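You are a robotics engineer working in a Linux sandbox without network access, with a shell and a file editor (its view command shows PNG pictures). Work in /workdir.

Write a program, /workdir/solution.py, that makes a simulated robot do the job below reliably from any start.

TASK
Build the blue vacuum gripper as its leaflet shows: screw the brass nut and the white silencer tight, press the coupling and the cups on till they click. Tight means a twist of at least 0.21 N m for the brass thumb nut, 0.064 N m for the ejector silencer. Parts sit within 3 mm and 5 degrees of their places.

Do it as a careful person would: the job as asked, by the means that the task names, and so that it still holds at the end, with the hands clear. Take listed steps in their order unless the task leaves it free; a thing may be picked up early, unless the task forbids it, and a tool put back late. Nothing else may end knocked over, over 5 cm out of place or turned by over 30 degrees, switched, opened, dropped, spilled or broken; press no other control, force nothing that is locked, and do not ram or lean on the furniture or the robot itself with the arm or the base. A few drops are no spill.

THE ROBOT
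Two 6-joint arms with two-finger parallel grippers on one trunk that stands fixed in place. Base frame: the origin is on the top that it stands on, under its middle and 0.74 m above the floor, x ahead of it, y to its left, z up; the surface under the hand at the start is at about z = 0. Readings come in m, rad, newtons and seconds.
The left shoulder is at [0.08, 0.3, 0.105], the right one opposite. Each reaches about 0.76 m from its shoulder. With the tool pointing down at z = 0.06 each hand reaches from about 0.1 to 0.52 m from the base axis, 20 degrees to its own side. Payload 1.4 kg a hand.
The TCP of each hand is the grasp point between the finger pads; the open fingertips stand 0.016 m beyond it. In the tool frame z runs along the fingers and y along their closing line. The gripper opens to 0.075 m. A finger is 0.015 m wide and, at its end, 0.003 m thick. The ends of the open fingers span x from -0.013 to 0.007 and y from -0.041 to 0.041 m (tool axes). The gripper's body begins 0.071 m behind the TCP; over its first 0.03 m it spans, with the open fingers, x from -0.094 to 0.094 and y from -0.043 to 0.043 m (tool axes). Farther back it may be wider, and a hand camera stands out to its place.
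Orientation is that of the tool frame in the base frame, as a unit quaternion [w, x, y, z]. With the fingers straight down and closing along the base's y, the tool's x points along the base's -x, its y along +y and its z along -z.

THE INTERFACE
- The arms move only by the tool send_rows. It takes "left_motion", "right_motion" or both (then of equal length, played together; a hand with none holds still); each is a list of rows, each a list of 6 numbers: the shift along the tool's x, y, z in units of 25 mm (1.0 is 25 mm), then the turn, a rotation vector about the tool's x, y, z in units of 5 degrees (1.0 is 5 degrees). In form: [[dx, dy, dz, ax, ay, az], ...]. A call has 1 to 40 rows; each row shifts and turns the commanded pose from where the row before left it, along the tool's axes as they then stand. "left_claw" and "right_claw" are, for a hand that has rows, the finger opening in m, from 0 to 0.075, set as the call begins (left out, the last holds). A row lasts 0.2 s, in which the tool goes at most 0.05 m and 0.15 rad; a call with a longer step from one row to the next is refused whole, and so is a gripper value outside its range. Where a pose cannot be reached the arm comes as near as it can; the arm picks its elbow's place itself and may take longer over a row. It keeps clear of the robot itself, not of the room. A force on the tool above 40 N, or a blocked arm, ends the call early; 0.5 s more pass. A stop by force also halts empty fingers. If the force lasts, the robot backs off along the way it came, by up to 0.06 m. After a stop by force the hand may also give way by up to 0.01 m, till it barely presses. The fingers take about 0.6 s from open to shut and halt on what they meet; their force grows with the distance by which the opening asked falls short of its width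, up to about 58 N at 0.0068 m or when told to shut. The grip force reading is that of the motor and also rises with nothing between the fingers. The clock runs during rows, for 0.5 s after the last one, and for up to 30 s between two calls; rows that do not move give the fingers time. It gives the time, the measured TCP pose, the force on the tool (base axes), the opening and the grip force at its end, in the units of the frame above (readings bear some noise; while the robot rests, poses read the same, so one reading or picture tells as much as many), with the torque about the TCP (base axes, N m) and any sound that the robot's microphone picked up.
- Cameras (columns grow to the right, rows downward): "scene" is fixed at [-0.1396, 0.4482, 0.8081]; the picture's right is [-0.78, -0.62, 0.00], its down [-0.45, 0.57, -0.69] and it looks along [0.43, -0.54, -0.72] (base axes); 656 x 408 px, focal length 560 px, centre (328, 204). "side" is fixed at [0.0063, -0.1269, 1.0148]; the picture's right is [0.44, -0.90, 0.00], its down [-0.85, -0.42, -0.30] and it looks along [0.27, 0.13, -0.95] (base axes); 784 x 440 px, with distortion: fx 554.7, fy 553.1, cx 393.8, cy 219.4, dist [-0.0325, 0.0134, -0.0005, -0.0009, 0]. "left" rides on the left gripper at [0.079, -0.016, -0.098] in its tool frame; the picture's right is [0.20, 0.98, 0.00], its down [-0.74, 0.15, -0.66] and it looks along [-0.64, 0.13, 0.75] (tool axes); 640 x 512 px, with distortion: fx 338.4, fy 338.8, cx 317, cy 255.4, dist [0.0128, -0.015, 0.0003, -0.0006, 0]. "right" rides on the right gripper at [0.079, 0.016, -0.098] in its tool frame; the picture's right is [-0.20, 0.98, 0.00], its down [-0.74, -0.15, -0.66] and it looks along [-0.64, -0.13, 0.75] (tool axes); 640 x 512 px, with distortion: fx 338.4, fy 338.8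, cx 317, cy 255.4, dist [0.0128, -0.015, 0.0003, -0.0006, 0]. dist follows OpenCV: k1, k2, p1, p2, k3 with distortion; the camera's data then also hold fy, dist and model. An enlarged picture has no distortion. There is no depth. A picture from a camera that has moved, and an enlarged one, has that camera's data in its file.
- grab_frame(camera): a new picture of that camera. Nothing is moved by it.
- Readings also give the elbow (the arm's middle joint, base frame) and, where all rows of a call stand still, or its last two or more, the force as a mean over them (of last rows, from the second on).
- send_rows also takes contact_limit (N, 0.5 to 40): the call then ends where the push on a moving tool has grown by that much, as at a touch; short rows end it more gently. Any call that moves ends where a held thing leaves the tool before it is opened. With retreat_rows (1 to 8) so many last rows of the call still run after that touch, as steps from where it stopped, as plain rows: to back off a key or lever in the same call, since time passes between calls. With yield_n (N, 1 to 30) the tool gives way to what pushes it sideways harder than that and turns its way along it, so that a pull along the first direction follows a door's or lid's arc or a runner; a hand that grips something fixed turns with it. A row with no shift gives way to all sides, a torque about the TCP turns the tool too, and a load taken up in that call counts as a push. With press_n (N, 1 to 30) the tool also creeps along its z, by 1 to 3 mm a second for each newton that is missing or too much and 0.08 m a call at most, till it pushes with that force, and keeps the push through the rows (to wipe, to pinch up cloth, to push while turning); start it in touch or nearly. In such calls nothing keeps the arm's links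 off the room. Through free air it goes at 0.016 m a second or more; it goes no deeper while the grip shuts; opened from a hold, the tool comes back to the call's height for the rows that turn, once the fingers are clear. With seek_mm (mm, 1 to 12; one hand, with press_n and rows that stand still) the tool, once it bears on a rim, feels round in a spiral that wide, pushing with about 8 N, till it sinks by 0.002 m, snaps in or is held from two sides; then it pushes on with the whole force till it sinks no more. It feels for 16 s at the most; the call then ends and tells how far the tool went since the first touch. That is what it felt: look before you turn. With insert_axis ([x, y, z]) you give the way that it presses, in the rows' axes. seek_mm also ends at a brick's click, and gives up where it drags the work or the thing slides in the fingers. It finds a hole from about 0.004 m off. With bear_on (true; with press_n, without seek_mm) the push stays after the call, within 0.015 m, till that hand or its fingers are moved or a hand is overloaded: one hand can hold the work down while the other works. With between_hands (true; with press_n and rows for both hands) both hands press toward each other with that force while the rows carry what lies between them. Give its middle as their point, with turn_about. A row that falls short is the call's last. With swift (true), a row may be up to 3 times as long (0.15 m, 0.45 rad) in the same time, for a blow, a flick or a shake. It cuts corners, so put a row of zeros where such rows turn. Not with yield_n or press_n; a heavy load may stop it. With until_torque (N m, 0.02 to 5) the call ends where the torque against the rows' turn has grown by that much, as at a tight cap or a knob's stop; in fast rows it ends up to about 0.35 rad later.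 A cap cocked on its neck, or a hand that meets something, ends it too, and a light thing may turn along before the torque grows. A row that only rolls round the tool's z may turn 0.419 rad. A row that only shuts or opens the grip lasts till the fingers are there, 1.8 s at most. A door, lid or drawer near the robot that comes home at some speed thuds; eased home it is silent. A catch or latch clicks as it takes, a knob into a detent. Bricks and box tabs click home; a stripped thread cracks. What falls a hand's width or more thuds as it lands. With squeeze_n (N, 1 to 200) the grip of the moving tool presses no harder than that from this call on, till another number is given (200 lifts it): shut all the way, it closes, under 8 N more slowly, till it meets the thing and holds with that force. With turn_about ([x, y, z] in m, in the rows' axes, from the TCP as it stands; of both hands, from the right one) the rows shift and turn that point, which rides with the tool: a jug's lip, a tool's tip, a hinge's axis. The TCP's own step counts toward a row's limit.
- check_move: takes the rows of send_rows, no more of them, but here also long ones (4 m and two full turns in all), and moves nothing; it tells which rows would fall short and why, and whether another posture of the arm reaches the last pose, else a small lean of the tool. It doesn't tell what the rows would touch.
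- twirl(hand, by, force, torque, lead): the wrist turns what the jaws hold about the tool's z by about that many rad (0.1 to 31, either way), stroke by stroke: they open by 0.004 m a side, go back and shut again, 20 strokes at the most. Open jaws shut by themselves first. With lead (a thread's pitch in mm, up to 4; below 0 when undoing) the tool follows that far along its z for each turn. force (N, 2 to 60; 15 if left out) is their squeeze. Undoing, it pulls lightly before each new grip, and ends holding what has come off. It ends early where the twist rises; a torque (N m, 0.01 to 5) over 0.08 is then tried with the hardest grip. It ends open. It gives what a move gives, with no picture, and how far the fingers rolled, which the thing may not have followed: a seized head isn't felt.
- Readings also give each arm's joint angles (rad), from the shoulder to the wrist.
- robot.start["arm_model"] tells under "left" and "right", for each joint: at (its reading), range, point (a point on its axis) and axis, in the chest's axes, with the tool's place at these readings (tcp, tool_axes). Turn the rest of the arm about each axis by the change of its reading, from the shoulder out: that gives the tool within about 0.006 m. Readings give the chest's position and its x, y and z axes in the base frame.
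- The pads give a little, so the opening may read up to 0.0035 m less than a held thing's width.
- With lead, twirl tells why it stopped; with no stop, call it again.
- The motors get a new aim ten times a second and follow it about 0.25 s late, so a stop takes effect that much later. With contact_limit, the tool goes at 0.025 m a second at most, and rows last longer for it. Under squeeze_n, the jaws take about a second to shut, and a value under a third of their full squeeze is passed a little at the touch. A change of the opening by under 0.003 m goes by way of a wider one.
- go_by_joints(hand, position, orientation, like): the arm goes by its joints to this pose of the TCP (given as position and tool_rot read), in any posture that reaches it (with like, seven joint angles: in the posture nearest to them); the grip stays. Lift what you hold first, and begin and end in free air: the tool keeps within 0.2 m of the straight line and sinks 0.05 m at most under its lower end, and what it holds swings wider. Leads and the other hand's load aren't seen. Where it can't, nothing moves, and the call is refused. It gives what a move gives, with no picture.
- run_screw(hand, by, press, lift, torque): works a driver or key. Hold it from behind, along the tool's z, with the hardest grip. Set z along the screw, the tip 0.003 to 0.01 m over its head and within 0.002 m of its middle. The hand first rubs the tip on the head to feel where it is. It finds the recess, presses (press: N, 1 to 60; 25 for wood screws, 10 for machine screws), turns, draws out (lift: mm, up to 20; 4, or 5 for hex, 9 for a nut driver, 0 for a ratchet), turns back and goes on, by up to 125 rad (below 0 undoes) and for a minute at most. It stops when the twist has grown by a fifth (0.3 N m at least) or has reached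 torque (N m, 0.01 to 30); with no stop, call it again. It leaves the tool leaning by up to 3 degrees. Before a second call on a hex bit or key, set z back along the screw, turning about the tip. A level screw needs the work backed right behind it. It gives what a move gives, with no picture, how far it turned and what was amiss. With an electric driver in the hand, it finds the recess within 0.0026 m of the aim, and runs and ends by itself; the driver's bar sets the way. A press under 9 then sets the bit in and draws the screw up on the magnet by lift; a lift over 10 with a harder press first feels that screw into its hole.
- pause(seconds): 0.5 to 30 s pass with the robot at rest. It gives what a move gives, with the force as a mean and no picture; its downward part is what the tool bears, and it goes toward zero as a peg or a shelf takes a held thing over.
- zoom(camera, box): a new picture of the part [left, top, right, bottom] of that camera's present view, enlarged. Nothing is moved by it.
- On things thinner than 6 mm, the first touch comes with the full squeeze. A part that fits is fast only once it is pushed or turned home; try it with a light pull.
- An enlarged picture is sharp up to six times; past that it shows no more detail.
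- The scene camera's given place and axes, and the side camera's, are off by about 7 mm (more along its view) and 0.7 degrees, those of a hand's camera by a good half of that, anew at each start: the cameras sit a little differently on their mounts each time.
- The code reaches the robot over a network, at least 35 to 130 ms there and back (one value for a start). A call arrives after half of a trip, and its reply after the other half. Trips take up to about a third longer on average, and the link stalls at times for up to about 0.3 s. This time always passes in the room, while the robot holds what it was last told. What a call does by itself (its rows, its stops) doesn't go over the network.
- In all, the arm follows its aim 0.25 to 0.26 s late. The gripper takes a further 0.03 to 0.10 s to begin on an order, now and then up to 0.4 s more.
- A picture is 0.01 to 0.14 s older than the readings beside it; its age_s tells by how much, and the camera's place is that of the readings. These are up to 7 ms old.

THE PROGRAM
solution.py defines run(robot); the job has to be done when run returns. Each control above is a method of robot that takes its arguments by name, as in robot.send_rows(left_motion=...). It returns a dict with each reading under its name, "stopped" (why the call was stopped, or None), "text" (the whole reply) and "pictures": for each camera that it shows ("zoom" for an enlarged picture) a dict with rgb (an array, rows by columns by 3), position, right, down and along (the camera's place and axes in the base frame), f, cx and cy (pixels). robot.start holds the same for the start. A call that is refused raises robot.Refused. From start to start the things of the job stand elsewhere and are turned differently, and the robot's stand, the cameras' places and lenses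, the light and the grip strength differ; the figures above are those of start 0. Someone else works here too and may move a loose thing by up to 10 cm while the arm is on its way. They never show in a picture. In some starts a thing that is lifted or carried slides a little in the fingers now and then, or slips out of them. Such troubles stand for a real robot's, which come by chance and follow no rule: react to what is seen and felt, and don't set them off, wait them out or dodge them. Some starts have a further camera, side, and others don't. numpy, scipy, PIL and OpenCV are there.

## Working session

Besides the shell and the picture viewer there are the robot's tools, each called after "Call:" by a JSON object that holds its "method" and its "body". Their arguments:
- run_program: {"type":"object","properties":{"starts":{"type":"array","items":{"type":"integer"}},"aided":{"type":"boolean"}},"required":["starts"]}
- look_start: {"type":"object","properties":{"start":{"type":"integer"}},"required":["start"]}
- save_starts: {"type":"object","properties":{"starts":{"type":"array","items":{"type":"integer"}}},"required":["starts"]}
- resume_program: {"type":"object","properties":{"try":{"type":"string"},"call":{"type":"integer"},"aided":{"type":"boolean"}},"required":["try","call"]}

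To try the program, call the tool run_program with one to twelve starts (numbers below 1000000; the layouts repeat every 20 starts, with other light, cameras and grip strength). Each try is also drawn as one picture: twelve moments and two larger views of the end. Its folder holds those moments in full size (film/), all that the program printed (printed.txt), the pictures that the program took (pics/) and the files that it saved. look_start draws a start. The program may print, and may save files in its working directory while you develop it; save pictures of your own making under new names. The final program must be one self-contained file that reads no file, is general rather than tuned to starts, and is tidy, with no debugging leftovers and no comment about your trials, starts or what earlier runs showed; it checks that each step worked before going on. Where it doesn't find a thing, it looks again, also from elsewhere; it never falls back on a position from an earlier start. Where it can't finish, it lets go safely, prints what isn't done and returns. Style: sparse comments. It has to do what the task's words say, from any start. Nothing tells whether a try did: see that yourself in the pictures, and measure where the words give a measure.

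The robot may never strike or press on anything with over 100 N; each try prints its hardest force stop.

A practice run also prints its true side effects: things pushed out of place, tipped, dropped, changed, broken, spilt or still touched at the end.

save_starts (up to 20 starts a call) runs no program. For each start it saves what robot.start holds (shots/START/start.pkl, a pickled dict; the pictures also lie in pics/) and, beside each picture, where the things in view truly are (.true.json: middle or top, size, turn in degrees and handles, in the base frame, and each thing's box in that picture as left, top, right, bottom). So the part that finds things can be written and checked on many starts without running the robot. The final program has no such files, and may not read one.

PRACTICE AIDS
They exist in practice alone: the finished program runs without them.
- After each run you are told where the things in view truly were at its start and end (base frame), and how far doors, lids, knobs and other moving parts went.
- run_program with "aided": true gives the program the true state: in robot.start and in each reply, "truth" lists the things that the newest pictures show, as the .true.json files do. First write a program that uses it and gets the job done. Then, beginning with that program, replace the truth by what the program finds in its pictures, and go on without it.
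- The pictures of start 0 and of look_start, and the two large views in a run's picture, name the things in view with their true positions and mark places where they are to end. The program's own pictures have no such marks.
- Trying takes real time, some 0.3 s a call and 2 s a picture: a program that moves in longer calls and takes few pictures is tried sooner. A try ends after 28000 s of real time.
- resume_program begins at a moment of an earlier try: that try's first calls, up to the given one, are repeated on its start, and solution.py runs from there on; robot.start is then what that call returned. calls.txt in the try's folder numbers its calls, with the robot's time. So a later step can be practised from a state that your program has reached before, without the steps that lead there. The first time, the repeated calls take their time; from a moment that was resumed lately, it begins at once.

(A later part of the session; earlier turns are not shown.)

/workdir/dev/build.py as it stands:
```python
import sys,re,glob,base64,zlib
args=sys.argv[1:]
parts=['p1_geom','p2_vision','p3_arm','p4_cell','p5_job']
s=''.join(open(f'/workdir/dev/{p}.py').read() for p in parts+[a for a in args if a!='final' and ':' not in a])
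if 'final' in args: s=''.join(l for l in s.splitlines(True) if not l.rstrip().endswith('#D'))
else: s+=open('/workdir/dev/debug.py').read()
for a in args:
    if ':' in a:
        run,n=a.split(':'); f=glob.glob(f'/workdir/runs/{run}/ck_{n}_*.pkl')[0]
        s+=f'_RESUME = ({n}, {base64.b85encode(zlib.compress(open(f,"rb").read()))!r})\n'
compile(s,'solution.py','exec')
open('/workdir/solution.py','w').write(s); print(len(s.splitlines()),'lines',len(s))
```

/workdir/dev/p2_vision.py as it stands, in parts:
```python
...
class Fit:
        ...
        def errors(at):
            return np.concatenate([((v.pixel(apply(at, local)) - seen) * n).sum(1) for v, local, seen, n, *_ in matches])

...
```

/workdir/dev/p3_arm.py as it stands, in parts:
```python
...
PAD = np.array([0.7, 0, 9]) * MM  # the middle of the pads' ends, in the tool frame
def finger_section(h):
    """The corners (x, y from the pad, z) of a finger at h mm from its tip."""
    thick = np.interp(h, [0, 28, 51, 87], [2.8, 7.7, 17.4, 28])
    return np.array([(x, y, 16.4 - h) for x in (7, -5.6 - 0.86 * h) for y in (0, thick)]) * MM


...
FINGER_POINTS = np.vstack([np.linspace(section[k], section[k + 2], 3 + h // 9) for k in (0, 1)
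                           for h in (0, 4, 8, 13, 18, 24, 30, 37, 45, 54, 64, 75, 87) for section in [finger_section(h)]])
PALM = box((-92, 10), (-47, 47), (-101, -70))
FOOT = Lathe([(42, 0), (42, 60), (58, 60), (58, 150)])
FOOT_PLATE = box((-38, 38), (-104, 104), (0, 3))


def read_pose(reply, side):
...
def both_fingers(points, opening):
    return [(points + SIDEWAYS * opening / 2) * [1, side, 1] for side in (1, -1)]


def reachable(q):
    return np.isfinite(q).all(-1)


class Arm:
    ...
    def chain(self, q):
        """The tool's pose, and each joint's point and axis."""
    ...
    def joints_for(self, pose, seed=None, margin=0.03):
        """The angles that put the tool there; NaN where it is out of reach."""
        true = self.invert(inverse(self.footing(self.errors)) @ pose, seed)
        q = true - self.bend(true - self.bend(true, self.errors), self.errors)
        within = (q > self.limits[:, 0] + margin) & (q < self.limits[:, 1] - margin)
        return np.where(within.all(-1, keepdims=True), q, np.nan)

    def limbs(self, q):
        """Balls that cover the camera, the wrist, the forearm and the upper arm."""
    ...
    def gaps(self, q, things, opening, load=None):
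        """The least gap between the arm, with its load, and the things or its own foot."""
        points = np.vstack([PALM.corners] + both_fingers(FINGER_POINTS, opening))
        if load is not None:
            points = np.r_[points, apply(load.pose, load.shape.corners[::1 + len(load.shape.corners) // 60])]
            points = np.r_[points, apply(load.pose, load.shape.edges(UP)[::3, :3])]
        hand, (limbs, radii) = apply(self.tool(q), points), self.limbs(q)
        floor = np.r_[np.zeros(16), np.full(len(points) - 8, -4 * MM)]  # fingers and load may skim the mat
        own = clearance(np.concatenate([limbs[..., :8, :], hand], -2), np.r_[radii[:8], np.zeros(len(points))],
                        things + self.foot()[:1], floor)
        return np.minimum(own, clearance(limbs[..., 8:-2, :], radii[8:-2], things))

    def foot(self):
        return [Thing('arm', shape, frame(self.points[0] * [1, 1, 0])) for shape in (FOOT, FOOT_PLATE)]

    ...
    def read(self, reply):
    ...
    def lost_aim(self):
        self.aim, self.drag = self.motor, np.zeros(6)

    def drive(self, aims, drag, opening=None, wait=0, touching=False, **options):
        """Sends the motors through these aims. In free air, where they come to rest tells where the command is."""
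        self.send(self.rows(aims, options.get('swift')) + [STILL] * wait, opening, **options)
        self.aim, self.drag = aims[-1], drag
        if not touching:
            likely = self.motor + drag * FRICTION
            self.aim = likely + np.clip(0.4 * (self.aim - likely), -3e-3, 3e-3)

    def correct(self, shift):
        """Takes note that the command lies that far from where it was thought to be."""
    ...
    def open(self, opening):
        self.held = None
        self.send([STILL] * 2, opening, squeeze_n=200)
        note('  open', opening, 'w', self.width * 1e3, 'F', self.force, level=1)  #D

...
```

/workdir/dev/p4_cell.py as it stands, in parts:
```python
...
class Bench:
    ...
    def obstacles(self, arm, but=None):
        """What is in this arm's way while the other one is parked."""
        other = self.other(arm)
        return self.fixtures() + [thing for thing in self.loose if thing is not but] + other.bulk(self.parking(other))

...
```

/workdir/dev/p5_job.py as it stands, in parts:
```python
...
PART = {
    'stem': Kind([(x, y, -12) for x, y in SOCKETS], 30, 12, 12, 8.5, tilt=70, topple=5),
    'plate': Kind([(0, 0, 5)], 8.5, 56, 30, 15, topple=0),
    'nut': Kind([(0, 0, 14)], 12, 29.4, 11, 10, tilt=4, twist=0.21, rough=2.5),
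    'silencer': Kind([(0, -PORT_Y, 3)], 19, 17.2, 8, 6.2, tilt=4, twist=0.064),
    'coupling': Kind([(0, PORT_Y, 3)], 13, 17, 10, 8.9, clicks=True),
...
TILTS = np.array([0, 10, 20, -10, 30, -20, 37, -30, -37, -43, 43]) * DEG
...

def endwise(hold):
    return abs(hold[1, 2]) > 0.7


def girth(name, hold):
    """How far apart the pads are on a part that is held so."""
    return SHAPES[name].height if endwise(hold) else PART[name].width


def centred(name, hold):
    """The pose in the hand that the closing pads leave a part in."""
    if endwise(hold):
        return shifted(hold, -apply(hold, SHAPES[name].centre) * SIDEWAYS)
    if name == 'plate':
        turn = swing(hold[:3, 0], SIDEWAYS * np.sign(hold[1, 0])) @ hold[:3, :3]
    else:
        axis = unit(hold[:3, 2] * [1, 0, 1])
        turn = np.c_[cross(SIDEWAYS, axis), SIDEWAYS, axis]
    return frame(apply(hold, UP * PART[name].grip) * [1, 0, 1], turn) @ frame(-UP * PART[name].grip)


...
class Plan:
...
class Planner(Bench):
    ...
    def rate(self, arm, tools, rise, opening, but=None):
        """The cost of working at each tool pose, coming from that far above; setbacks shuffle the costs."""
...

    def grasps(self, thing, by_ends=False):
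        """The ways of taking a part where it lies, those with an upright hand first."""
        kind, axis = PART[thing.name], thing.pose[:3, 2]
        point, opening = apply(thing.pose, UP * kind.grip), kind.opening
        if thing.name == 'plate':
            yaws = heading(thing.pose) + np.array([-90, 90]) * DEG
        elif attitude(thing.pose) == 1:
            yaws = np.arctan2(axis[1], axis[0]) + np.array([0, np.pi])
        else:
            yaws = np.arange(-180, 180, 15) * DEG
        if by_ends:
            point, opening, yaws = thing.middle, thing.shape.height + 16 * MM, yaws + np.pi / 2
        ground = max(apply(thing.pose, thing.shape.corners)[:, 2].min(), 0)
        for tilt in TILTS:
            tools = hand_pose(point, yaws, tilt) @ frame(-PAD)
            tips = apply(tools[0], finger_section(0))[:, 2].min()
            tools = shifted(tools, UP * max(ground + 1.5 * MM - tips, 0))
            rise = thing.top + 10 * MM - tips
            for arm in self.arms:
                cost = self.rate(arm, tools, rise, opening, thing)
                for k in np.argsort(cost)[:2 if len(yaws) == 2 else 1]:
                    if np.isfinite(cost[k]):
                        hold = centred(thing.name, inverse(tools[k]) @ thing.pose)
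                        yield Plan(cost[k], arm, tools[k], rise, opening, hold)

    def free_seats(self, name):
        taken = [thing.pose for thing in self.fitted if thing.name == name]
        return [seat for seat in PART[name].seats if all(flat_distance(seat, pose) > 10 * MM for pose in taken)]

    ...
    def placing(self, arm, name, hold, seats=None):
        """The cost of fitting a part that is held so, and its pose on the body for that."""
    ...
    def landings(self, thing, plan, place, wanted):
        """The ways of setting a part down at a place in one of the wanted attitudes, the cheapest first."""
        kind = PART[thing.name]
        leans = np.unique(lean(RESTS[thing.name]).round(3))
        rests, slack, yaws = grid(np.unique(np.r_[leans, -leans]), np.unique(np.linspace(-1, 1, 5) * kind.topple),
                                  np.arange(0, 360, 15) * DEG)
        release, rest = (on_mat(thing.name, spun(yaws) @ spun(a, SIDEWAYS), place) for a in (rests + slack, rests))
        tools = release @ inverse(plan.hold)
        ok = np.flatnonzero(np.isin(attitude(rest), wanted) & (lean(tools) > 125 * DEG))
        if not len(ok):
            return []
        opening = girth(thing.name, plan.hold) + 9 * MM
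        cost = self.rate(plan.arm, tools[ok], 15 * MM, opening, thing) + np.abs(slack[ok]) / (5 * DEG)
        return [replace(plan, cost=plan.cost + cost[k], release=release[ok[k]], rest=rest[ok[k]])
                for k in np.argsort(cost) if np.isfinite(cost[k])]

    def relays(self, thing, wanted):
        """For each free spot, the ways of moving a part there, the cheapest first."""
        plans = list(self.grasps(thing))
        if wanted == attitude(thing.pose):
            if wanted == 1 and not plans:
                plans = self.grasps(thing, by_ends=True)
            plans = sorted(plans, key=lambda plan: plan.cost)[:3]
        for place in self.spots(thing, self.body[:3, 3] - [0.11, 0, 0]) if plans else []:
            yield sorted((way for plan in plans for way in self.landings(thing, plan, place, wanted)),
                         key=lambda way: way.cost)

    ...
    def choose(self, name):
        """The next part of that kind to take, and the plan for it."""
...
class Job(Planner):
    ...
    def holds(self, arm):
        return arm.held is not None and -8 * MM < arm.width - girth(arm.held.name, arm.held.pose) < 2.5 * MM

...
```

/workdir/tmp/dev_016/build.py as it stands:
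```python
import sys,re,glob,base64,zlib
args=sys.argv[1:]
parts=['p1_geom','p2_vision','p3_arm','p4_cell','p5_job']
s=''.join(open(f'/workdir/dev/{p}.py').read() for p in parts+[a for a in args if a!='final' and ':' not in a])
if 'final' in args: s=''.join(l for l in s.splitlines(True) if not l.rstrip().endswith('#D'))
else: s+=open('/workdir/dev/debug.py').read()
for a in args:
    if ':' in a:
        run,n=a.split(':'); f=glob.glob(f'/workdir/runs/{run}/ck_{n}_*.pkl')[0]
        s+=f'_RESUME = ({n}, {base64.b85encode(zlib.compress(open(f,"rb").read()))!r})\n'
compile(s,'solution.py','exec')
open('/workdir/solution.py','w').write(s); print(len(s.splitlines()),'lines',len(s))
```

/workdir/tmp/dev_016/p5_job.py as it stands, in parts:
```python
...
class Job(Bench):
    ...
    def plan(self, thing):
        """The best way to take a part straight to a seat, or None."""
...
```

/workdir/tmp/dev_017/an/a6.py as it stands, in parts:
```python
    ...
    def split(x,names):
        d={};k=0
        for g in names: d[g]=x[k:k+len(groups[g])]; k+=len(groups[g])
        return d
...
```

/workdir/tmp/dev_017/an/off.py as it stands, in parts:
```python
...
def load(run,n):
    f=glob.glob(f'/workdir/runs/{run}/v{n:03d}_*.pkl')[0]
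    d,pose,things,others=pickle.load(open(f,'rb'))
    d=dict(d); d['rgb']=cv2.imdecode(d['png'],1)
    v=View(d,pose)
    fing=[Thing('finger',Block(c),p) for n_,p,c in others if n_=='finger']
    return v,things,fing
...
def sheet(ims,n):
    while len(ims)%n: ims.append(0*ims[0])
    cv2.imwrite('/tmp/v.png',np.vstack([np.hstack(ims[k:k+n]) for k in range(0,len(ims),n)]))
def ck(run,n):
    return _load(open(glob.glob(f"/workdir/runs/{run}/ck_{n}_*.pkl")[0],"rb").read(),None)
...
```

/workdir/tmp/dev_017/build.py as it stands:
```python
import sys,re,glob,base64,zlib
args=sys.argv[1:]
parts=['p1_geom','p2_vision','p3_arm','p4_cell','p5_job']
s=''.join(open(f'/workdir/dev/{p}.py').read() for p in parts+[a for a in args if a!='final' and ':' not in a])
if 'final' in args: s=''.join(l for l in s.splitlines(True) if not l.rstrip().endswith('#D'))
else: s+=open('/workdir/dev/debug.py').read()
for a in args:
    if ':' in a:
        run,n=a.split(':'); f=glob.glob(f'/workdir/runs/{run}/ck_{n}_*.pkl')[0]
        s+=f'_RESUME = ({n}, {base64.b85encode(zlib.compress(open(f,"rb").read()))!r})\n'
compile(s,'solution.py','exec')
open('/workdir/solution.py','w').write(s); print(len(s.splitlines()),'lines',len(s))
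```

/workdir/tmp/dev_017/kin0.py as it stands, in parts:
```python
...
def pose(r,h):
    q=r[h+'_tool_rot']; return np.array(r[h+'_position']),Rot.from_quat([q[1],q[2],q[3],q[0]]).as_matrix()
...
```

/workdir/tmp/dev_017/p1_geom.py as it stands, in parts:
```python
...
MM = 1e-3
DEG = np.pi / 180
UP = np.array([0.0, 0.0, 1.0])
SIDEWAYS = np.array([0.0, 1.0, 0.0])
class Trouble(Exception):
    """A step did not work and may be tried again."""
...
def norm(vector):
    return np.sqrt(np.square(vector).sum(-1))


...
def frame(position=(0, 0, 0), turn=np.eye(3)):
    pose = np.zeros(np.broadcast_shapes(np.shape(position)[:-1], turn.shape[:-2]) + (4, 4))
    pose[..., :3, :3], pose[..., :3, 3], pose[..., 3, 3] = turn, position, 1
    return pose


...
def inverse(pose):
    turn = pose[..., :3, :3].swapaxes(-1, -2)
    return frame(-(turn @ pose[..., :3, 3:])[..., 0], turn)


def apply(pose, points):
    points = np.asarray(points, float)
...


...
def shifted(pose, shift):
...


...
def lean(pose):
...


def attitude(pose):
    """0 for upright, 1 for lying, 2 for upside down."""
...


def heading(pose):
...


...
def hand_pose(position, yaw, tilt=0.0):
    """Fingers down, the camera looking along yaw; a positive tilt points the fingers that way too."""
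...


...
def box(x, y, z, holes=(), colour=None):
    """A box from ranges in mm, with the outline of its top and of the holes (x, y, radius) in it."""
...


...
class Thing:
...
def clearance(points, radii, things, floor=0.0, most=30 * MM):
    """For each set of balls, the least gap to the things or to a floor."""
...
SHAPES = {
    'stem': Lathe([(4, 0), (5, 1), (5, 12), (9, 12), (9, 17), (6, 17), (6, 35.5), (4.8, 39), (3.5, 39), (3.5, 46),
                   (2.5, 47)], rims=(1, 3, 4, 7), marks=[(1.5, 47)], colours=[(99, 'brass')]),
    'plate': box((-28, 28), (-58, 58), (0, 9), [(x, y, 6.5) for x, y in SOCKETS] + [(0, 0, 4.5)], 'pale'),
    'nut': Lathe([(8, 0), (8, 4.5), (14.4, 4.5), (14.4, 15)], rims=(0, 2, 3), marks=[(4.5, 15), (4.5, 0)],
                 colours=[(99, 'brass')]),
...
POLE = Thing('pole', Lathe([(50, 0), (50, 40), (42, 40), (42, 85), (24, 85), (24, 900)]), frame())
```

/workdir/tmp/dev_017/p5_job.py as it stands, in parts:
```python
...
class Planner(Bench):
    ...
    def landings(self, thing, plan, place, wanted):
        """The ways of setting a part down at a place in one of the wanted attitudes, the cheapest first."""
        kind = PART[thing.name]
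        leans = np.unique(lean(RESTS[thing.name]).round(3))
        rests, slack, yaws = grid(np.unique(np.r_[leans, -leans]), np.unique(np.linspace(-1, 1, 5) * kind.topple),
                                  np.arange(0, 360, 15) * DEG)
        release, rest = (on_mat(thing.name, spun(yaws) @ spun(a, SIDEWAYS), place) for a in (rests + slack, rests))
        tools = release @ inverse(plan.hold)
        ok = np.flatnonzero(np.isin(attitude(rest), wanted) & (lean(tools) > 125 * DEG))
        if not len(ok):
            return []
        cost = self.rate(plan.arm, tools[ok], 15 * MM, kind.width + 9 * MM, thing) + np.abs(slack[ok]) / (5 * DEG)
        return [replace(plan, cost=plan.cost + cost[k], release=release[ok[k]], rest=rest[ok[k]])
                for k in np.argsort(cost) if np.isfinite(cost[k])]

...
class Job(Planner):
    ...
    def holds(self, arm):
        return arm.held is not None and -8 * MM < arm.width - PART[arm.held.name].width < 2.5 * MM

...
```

View /tmp/v.png

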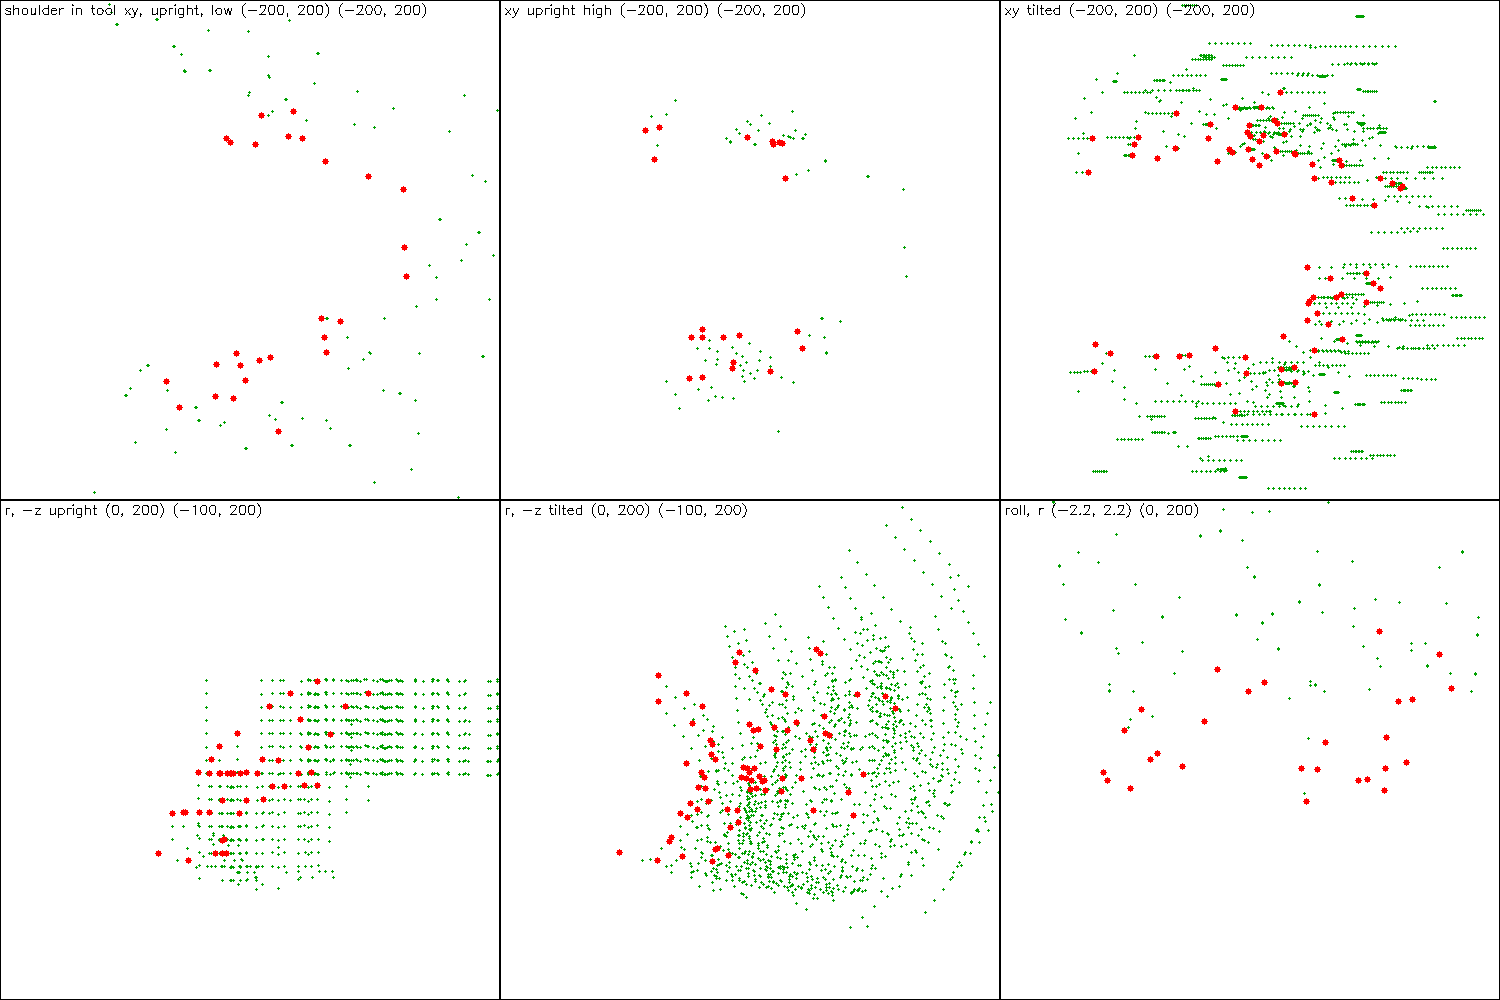

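```bash
cd /workdir && cat > /tmp/g5.py <<'E'
exec(open('/workdir/dev/an/off.py').read())
np.set_printoptions(precision=2, linewidth=200)
Q,Y,O,S=pickle.load(open('/tmp/gq.pkl','rb'))
job=ck('018_start3',103); arm=job.arms[0]; arm.errors[:]=0
tool,points,axes=arm.chain(Q)
def hand(op): return np.vstack([PALM.corners]+both_fingers(FINGER_POINTS,op))
H=np.array([apply(t,hand(o)) for t,o in zip(tool,O)])
H75=np.array([apply(t,hand(0.075)) for t,o in zip(tool,O)])
L,R=arm.limbs(Q)
pole=np.minimum(clearance(H,np.zeros(1),[POLE],-1,.2),clearance(L,R,[POLE],-1,.2))
foot=np.minimum(clearance(H,np.zeros(1),arm.foot()[:1],-1,.2),clearance(L[:,:8],R[:8],arm.foot()[:1],-1,.2))
def plot(x,y,xr,yr,sel,name):
    im=np.full((500,500,3),255,np.uint8)
    for c,col in ((0,(0,160,0)),(1,(0,0,255))):
        for a,b in zip(x[sel&(Y==c)],y[sel&(Y==c)]):
            cv2.circle(im,(int((a-xr[0])/(xr[1]-xr[0])*500),int(500-(b-yr[0])/(yr[1]-yr[0])*500)),1+2*c,col,-1)
    cv2.putText(im,f'{name} {xr} {yr}',(4,14),0,.45,(0,0,0),1); cv2.rectangle(im,(0,0),(499,499),(0,0,0))
    return im
B=[Thing('b',box((-38,38),(-104,104),(0,50)),frame(arm.points[0]*[1,1,0]))]
g=clearance(H,np.zeros(1),B,-1,.2); g75=clearance(H75,np.zeros(1),B,-1,.2)
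sel=pole>0.025
ims=[plot(g*1e3,foot*1e3,(-30,120),(-30,120),sel&(O<.05),'box/foot 30'),plot(g*1e3,foot*1e3,(-30,120),(-30,120),sel&(O>.05),'box/foot 75'),plot(g75*1e3,foot*1e3,(-30,120),(-30,120),sel,'box75/foot')]
sheet(ims,3)
E
python /tmp/g5.py
```

```text
(no output)
```

View /tmp/v.png

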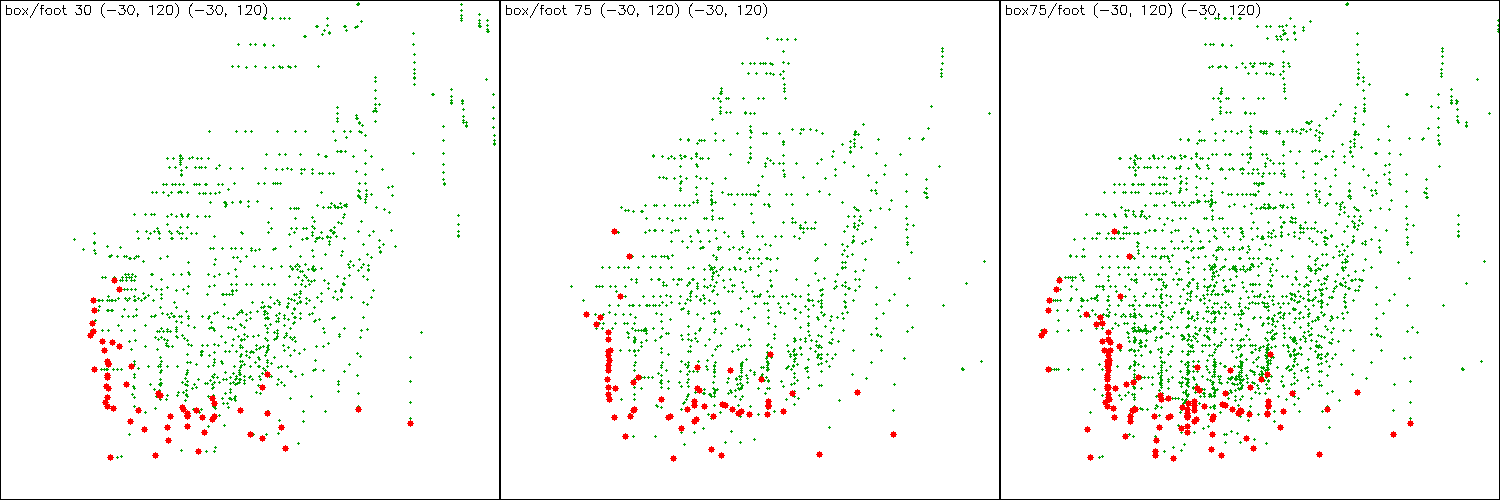

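```bash
cd /workdir && python - <<'E'
import re
p='dev/p3_arm.py'; s=open(p).read()
s=s.replace("""FOOT_PLATE = box((-38, 38), (-104, 104), (0, 3))
""","""FOOT_PLATE = box((-38, 38), (-104, 104), (0, 3))
FOOT_GUARD = box((-40, 40), (-106, 106), (0, 54))  # the robot keeps its hand out of this
""")
s=s.replace("things + self.foot()[:1], floor)","things + self.foot(FOOT_GUARD), floor)")
s=s.replace("""    def foot(self):
        return [Thing('arm', shape, frame(self.points[0] * [1, 1, 0])) for shape in (FOOT, FOOT_PLATE)]""","""    def foot(self, plate=FOOT_PLATE):
        return [Thing('arm', shape, frame(self.points[0] * [1, 1, 0])) for shape in (FOOT, plate)]""")
open(p,'w').write(s)
E
python dev/build.py; ls runs/019_start3/ck*; cat > /tmp/g6.py <<'E'
exec(open('/workdir/dev/an/off.py').read())
np.set_printoptions(precision=0, linewidth=220)
import glob
n=sorted(int(f.split('ck_')[1].split('_')[0]) for f in glob.glob('/workdir/runs/019_start3/ck_*'))
job=ck('019_start3',n[3]); arm=job.arms[0]
th=[t for t in job.loose if t.name=='stem' and attitude(t.pose)==1][0]
axis=th.pose[:3,2]; print(th.middle*1e3,np.arctan2(axis[1],axis[0])/DEG)
offs=np.arange(-90,91,15)
for along in (30,24):
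  point=apply(th.pose,UP*along*MM)
  for flip in (0,180):
    print('along',along,'flip',flip,offs)
    for tilt in np.array([-43,-30,-20,-10,0,10,20,30,43])*DEG:
        tools=hand_pose(point,np.arctan2(axis[1],axis[0])+(offs+flip)*DEG,tilt)@frame(-PAD)
        tips=apply(tools[0],finger_section(0))[:,2].min(); tools=shifted(tools,UP*max(1.5*MM-tips,0))
        q=arm.joints_for(shifted(tools[:,None],np.outer([0,.5,1],UP)*0.028),margin=0.04)
        out=[]
        for k,o in enumerate(offs):
            if not reachable(q[k]).all(): out.append('   .'); continue
            out.append('%4.0f'%(arm.gaps(q[k],job.obstacles(arm,th),(26+30*abs(np.sin(o*DEG)))*MM).min()*1e3))
        print('%4.0f'%(tilt/DEG),''.join(out))
E
python /tmp/g6.py
```

```text
1995 lines 100550
runs/019_start3/ck_111_stem.pkl
runs/019_start3/ck_130_stem.pkl
runs/019_start3/ck_146_stem.pkl
runs/019_start3/ck_162_stem.pkl
runs/019_start3/ck_179_stem.pkl
runs/019_start3/ck_194_stem.pkl
runs/019_start3/ck_198_stem.pkl
runs/019_start3/ck_213_stem.pkl
runs/019_start3/ck_28_stem.pkl
runs/019_start3/ck_49_stem.pkl
runs/019_start3/ck_72_stem.pkl
runs/019_start3/ck_99_stem.pkl
[  31. -148.    8.] 105.0
along 30 flip 0 [-90 -75 -60 -45 -30 -15   0  15  30  45  60  75  90]
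 -43  -26  -8  -5  -5   .   .   .   . -17   5   5   6   5
 -30    5   5   5  -1 -21 -36 -49 -23  -9   5   5   5   2
 -20    5   5   5   3 -18 -40 -60 -30  -8   5   5   5   2
 -10    5   5   5   5 -14 -36 -48 -33 -11   5   5   5   2
   0    5   5   5 -10 -26 -42 -51 -42 -27 -12   3   5   1
  10   -0  -4  -8 -12 -15 -17 -21 -18 -16 -14 -11  -7  -4
  20   -1   1   5   6   6 -17 -37 -29  -3   5   3   5   3
  30    1  -2   0   3   6 -24 -49 -36  -6   1   2   3   5
  43    .  -3  -6  -6  -2 -25 -42 -34  -6  -6  -5   .   .
along 30 flip 180 [-90 -75 -60 -45 -30 -15   0  15  30  45  60  75  90]
 -43    5  -4 -10 -18   .   .   .   . -26 -25 -24 -32 -26
 -30    2  -3 -10 -17 -28   .   . -40 -25 -23 -12  -0   5
 -20    2  -3  -9 -15   .   .   .   . -18 -17  -9   3   5
 -10    2  -2  -7 -12   .   .   .   .   .  -7  -7   3   5
   0    1  -0  -6   .   .   .   .   .   .   .   1   5   5
  10   -4  -0   .   .   .   .   .   .   .   .   3   3  -0
  20    3   .   .   .   .   .   .   .   .   .   .  -6  -1
  30    5   .   .   .   .   .   .   .   .   .   .   .   1
  43    .   .   .   .   .   .   .   .   .   .   .   .   .
along 24 flip 0 [-90 -75 -60 -45 -30 -15   0  15  30  45  60  75  90]
 -43  -26  -8   1  -1   .   .   .   . -14   5   5   6  -1
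 -30    5   5   5  -1 -20 -38 -55 -25  -7   5   5   4  -0
 -20    4   5   5   5 -13 -39 -60 -29  -4   5   5   3  -1
 -10    3   5   5   5 -13 -38 -54 -35 -11   5   4   2  -0
   0    1   3   5  -6 -22 -37 -45 -38 -24  -8   2   1   1
  10    1   1  -2  -6  -9 -12 -27 -23 -11  -8  -5  -1   0
  20   -1  -2  -1   6   6 -22 -43 -34  -7  -1  -2   0   2
  30   -1  -6  -6   0   3 -28 -54 -40  -7  -5  -4   0   3
  43    .  -7 -11  -6  -6 -25 -43 -33  -7  -8  -6   .   .
along 24 flip 180 [-90 -75 -60 -45 -30 -15   0  15  30  45  60  75  90]
 -43   -1  -5 -12 -20   .   .   .   . -26 -26 -25 -33 -26
 -30   -0  -7 -11 -19 -30   .   . -44 -25 -25 -16  -3   5
 -20   -1  -5 -10 -16   .   .   .   . -18 -18 -14  -3   4
 -10   -0  -5  -9 -15   .   .   .   .   . -13  -7   0   3
   0    1  -5  -8   .   .   .   .   .   .  -8  -5   1   1
  10    0  -2   .   .   .   .   .   .   .   .  -1   2   1
  20    2   .   .   .   .   .   .   .   .   .   .  -0  -1
  30    3   .   .   .   .   .   .   .   .   .   .   .  -1
  43    .   .   .   .   .   .   .   .   .   .   .   .   .
```

```bash
cd /workdir && python - <<'E'
p='dev/p3_arm.py'; s=open(p).read()
s=s.replace("""        self.aim, self.drag = aims[-1], drag
        if not touching:
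""","""        self.aim, self.drag = aims[-1], drag
        if 'out of reach' in self.reply['text'] and norm((self.tool(self.aim) - self.tool())[:3, 3]) > 12 * MM:
            self.lost_aim()
            raise Trouble(f'the {self.side} arm fell short of its aim')
        if not touching:
""")
open(p,'w').write(s)
p='dev/p5_job.py'; s=open(p).read()
a=s.index('def endwise'); b=s.index('def centred')
s=s[:a]+s[b:]
s=s.replace("""    if endwise(hold):
        return shifted(hold, -apply(hold, SHAPES[name].centre) * SIDEWAYS)
""","")
a=s.index('    def grasps('); b=s.index('    def free_seats')
s=s[:a]+'''    def grips(self, thing, yaws, opening):
        """For each tilt, arm and row of yaws, the best way of taking a part."""
        point = apply(thing.pose, UP * PART[thing.name].grip)
        ground = max(apply(thing.pose, thing.shape.corners)[:, 2].min(), 0)
        for tilt in TILTS:
            tools = hand_pose(point, yaws, tilt) @ frame(-PAD)
            tips = apply(tools[0, 0], finger_section(0))[:, 2].min()
            tools = shifted(tools, UP * max(ground + 1.5 * MM - tips, 0))
            rise = thing.top + 10 * MM - tips
            for arm in self.arms:
                costs = self.rate(arm, np.concatenate(tools), rise, opening, thing).reshape(yaws.shape)
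                for cost, tool in zip(costs.min(1), tools[range(len(tools)), costs.argmin(1)]):
                    if np.isfinite(cost):
                        yield Plan(cost, arm, tool, rise, opening, centred(thing.name, inverse(tool) @ thing.pose))

    def grasps(self, thing):
        """The ways of taking a part, upright hands first. If it lies hemmed in, the closing pads have to turn it."""
        opening = PART[thing.name].opening
        if thing.name == 'plate':
            return self.grips(thing, heading(thing.pose) + np.array([[-90], [90]]) * DEG, opening)
        if attitude(thing.pose) != 1:
            return self.grips(thing, np.arange(-180, 180, 15)[None] * DEG, opening)
        along = np.arctan2(*thing.pose[1::-1, 2]) + np.array([[0], [np.pi]])
        return (list(self.grips(thing, along, opening))
                or self.grips(thing, along + np.array([-45, -30, 30, 45]) * DEG, opening + 20 * MM))

'''+s[b:]
s=s.replace("opening = girth(thing.name, plan.hold) + 9 * MM\n        cost = self.rate(plan.arm, tools[ok], 15 * MM, opening, thing) + np.abs(slack[ok]) / (5 * DEG)","cost = self.rate(plan.arm, tools[ok], 15 * MM, kind.width + 9 * MM, thing) + np.abs(slack[ok]) / (5 * DEG)")
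s=s.replace("""            if wanted == 1 and not plans:
                plans = self.grasps(thing, by_ends=True)
""","")
s=s.replace("girth(arm.held.name, arm.held.pose)","PART[arm.held.name].width")
assert 'girth' not in s
open(p,'w').write(s)
E
python dev/build.py; cat > /tmp/g7.py <<'E'
exec(open('/workdir/dev/an/off.py').read())
import time
job=ck('019_start3',99); arm=job.arms[0]
th=[t for t in job.loose if t.name=='stem' and attitude(t.pose)==1][0]
t=time.time()
for p in job.grasps(th):
    c,seat=job.placing(p.arm,'stem',p.hold)
    print(p.arm.side,round(p.cost,1),round(180-lean(p.grasp)/DEG),p.arm.joints_for(p.grasp).round(2),'hold lean',round(180-lean(p.hold)/DEG),c)
print(time.time()-t)
th2,p=job.choose('stem'); print(p.cost,round(180-lean(p.grasp)/DEG),p.rest); print(time.time()-t)
E
python /tmp/g7.py; tail -1 /tmp/log.txt
```

```text
1985 lines 100514
right 3.7 20 [ 1.8 -0.6  2.6  0.8  1.7  0.5] hold lean 121 inf
right 3.2 10 [ 1.5 -0.   2.3  1.   1.5  0.5] hold lean 93 inf
right 4.2 30 [ 1.9 -0.8  2.8  0.8  1.8  0.6] hold lean 131 inf
right 3.7 20 [ 2.   0.1  2.3  1.1  1.8 -0.5] hold lean 83 inf
right 7.1 37 [ 2.  -0.9  2.8  0.7  2.   0.6] hold lean 138 inf
right 4.2 30 [ 2.1  0.3  2.2  1.2  1.8 -0.4] hold lean 73 inf
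right 4.7 37 [ 2.1  0.4  2.1  1.3  1.9 -0.3] hold lean 66 5.697978123667625
left 7.3 37 [ 1.9  0.6  1.7  0.7  2.2 -1.8] hold lean 66 5.292565405858345
right 5.3 43 [ 2.1  0.5  2.1  1.3  1.9 -0.3] hold lean 60 5.348274178647559
left 5.3 43 [ 2.   0.6  1.8  0.7  2.3 -1.8] hold lean 60 5.037561086285116
left 8.8 43 [ 1.5  0.3  2.   0.2  1.2 -0.5] hold lean 60 inf
1.382253646850586
10.338074486947338 43 None
2.5931243896484375
[0 #0] PLAN stem direct [  30.7 -148.3    7.8]mm left 10.3 tilt 43 None
```

```bash
cd /workdir && python - <<'E'
p='dev/p5_job.py'; s=open(p).read()
s=s.replace("""reshape(yaws.shape)
""","""reshape(yaws.shape)
                costs += 3 * max(norm(point - arm.points[0]) - 0.3, 0)
""")
open(p,'w').write(s)
E
python dev/build.py; python /tmp/g7.py | tail -3; tail -1 /tmp/log.txt
```

```text
1986 lines 100585
1.2160706520080566
10.39387266789138 37 None
2.1518876552581787
[0 #0] PLAN stem direct [  30.7 -148.3    7.8]mm right 10.4 tilt 37 None
```

Call:
{"method": "run_program", "body": {"starts": [23,29,22,26]}}

```text
start 23: the program ran to its end; ended at 205 s after 100 calls; force stops 0; side effects: none; picture: runs/021_start23/film.png
truly, at the start (base frame, m): cup stem middle [0.13, -0.19, 0.024], turned -62.0 degrees; cup stem middle [0.032, -0.147, 0.008], turned 58.0 degrees; cup stem middle [0.432, 0.094, 0.024], turned -82.0 degrees; cup stem middle [0.103, 0.02, 0.024], turned 150.0 degrees; clamp plate middle [0.209, -0.394, 0.005], turned -8.0 degrees; brass thumb nut middle [0.244, 0.125, 0.008], turned 97.0 degrees; ejector silencer middle [0.386, 0.038, 0.015], turned 167.0 degrees; hose coupling middle [0.136, -0.104, 0.012], turned -157.0 degrees; suction cup middle [0.345, 0.149, 0.012], turned -79.0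 degrees; suction cup middle [0.17, 0.066, 0.012], turned 150.0 degrees; suction cup middle [0.199, -0.315, 0.012], turned -143.0 degrees; suction cup middle [0.274, -0.321, 0.012], turned 39.0 degrees; pump diaphragm middle [0.368, 0.305, 0.007], turned -90.0 degrees; inlet filter middle [0.365, 0.23, 0.02], turned -90.0 degrees; vacuum gripper leaflet middle [0.491, -0.216, 0.133], turned -89.0 degrees; valve plate middle [0.26, 0.308, 0.005], turned -90.0 degrees
truly, at the end (base frame, m): cup stem middle [0.257, -0.2, 0.056], turned -46.0 degrees; cup stem middle [0.032, -0.147, 0.008], turned 58.0 degrees; cup stem middle [0.223, -0.11, 0.056], turned -141.0 degrees; cup stem middle [0.257, -0.11, 0.056], turned 106.0 degrees; clamp plate middle [0.209, -0.394, 0.005], turned -8.0 degrees; brass thumb nut middle [0.244, 0.125, 0.008], turned 97.0 degrees; ejector silencer middle [0.386, 0.038, 0.015], turned 167.0 degrees; hose coupling middle [0.136, -0.104, 0.012], turned -157.0 degrees; suction cup middle [0.345, 0.149, 0.012], turned -79.0 degrees; suction cup middle [0.17, 0.066, 0.012], turned 150.0 degrees; suction cup middle [0.199, -0.315, 0.012], turned -143.0 degrees; suction cup middle [0.274, -0.321, 0.012], turned 39.0 degrees; pump drive middle [0.24, 0.475, 0.05], turned -90.0 degrees; link pipe middle [0.135, 0.475, 0.013], turned -90.0 degrees; black thumb nut middle [0.135, 0.365, 0.008], turned -90.0 degrees; green lens middle [0.07, -0.555, 0.028], turned -90.0 degrees
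Stopped: no free way for the left arm.
Not fitted: 1 x stem, 1 x plate, 1 x nut, 1 x silencer, 1 x coupling, 4 x cup.

start 29: the program ran to its end; ended at 968 s after 461 calls; force stops 0; side effects: none; picture: runs/021_start29/film.png
truly, at the start (base frame, m): cup stem middle [0.207, 0.027, 0.024], turned 155.0 degrees; cup stem middle [0.439, 0.061, 0.024], turned 12.0 degrees; cup stem middle [0.439, 0.251, 0.024], turned -22.0 degrees; cup stem middle [0.361, -0.189, 0.024], turned -59.0 degrees; clamp plate middle [0.358, -0.368, 0.005], turned 74.0 degrees; brass thumb nut middle [0.388, 0.234, 0.008], turned 158.0 degrees; ejector silencer middle [0.475, 0.146, 0.015], turned 124.0 degrees; hose coupling middle [0.166, -0.127, 0.012], turned -92.0 degrees; suction cup middle [0.479, -0.067, 0.012], turned -149.0 degrees; suction cup middle [0.309, -0.227, 0.012], turned -110.0 degrees; suction cup middle [0.238, -0.169, 0.012], turned -58.0 degrees; suction cup middle [0.45, -0.166, 0.012], turned -140.0 degrees; blue pump head middle [0.36, 0.32, 0.013], turned -90.0 degrees; inlet filter middle [0.465, 0.33, 0.02], turned -90.0 degrees; valve plate middle [0.36, 0.408, 0.005], turned -90.0 degrees; pump diaphragm middle [0.468, 0.405, 0.007], turned -90.0 degrees
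truly, at the end (base frame, m): cup stem middle [0.322, -0.099, 0.055], turned 169.0 degrees; cup stem middle [0.324, -0.009, 0.055], turned -6.0 degrees; cup stem middle [0.357, -0.01, 0.055], turned 98.0 degrees; cup stem middle [0.356, -0.1, 0.055], turned -29.0 degrees; clamp plate middle [0.339, -0.054, 0.053], turned -91.0 degrees; brass thumb nut middle [0.34, -0.055, 0.065], turned 137.0 degrees; ejector silencer middle [0.339, -0.141, 0.062], turned -133.0 degrees; hose coupling middle [0.341, 0.031, 0.059], turned 149.0 degrees; suction cup middle [0.322, -0.099, 0.083], turned 106.0 degrees; suction cup middle [0.357, -0.01, 0.083], turned -110.0 degrees; suction cup middle [0.356, -0.1, 0.083], turned -43.0 degrees; suction cup middle [0.324, -0.009, 0.083], turned -80.0 degrees; green lens middle [0.17, -0.455, 0.028], turned -90.0 degrees; red bulb middle [0.08, -0.455, 0.014], turned -90.0 degrees; black thumb nut middle [0.235, 0.465, 0.008], turned -90.0 degrees; black thumb nut middle [0.235, 0.408, 0.008], turned -90.0 degrees
The gripper is built.

start 22: the program ran to its end; ended at 839 s after 427 calls; force stops 0; side effects: signal leaflet was pushed out of place; picture: runs/021_start22/film.png
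truly, at the start (base frame, m): cup stem middle [0.255, 0.024, 0.024], turned 11.0 degrees; cup stem middle [0.419, -0.21, 0.024], turned 85.0 degrees; cup stem middle [0.165, 0.063, 0.024], turned -93.0 degrees; cup stem middle [0.228, 0.067, 0.024], turned -43.0 degrees; clamp plate middle [0.344, -0.261, 0.005], turned 72.0 degrees; brass thumb nut middle [0.147, -0.196, 0.008], turned 41.0 degrees; ejector silencer middle [0.125, -0.014, 0.015], turned 90.0 degrees; hose coupling middle [0.472, -0.247, 0.012], turned -95.0 degrees; suction cup middle [0.298, 0.178, 0.012], turned 39.0 degrees; suction cup middle [0.454, -0.12, 0.012], turned -171.0 degrees; suction cup middle [0.235, -0.077, 0.012], turned -151.0 degrees; suction cup middle [0.54, -0.258, 0.012], turned -173.0 degrees; blue pump head middle [0.36, 0.32, 0.013], turned -90.0 degrees; inlet filter middle [0.465, 0.33, 0.02], turned -90.0 degrees; valve plate middle [0.36, 0.408, 0.005], turned -90.0 degrees; pump diaphragm middle [0.468, 0.405, 0.007], turned -90.0 degrees
truly, at the end (base frame, m): cup stem middle [0.323, -0.1, 0.055], turned -7.0 degrees; cup stem middle [0.323, -0.01, 0.055], turned 173.0 degrees; cup stem middle [0.357, -0.01, 0.055], turned 28.0 degrees; cup stem middle [0.357, -0.1, 0.055], turned -105.0 degrees; clamp plate middle [0.341, -0.054, 0.053], turned 90.0 degrees; brass thumb nut middle [0.34, -0.055, 0.065], turned 113.0 degrees; ejector silencer middle [0.34, -0.141, 0.062], turned 126.0 degrees; hose coupling middle [0.34, 0.031, 0.059], turned -81.0 degrees; suction cup middle [0.323, -0.01, 0.083], turned -81.0 degrees; suction cup middle [0.357, -0.1, 0.083], turned 83.0 degrees; suction cup middle [0.323, -0.1, 0.083], turned 132.0 degrees; suction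 cup middle [0.357, -0.01, 0.083], turned 20.0 degrees; green lens middle [0.17, -0.455, 0.028], turned -90.0 degrees; black thumb nut middle [0.235, 0.408, 0.008], turned -90.0 degrees; black thumb nut middle [0.235, 0.465, 0.008], turned -90.0 degrees; red bulb middle [0.08, -0.455, 0.014], turned -90.0 degrees
The gripper is built.

start 26: the program ran to its end; ended at 849 s after 434 calls; force stops 0; side effects: none; picture: runs/021_start26/film.png
truly, at the start (base frame, m): cup stem middle [0.18, -0.017, 0.024], turned -132.0 degrees; cup stem middle [0.209, 0.11, 0.024], turned 84.0 degrees; cup stem middle [0.292, 0.16, 0.024], turned -66.0 degrees; cup stem middle [0.182, -0.09, 0.024], turned -40.0 degrees; clamp plate middle [0.236, -0.344, 0.005], turned 150.0 degrees; brass thumb nut middle [0.078, -0.167, 0.008], turned 103.0 degrees; ejector silencer middle [0.201, -0.205, 0.015], turned 33.0 degrees; hose coupling middle [0.41, -0.096, 0.012], turned 16.0 degrees; suction cup middle [0.407, 0.05, 0.012], turned -54.0 degrees; suction cup middle [0.192, -0.142, 0.012], turned 161.0 degrees; suction cup middle [0.123, -0.044, 0.012], turned -127.0 degrees; suction cup middle [0.386, -0.336, 0.012], turned -172.0 degrees; inlet filter middle [0.415, 0.28, 0.02], turned -90.0 degrees; pump diaphragm middle [0.418, 0.355, 0.007], turned -90.0 degrees; blue pump head middle [0.31, 0.27, 0.013], turned -90.0 degrees; valve plate middle [0.31, 0.358, 0.005], turned -90.0 degrees
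truly, at the end (base frame, m): cup stem middle [0.307, -0.15, 0.055], turned -162.0 degrees; cup stem middle [0.273, -0.06, 0.055], turned 160.0 degrees; cup stem middle [0.307, -0.06, 0.055], turned -7.0 degrees; cup stem middle [0.273, -0.15, 0.055], turned -70.0 degrees; clamp plate middle [0.289, -0.104, 0.053], turned -90.0 degrees; brass thumb nut middle [0.29, -0.105, 0.065], turned 131.0 degrees; ejector silencer middle [0.29, -0.191, 0.062], turned 40.0 degrees; hose coupling middle [0.29, -0.019, 0.059], turned -28.0 degrees; suction cup middle [0.307, -0.15, 0.083], turned 37.0 degrees; suction cup middle [0.273, -0.15, 0.083], turned 116.0 degrees; suction cup middle [0.273, -0.06, 0.083], turned -157.0 degrees; suction cup middle [0.307, -0.06, 0.083], turned -109.0 degrees; green lens middle [0.12, -0.505, 0.028], turned -90.0 degrees; black thumb nut middle [0.185, 0.358, 0.008], turned -90.0 degrees; link pipe middle [0.185, 0.525, 0.013], turned -90.0 degrees; pump drive middle [0.29, 0.525, 0.05], turned -90.0 degrees
The gripper is built.
```

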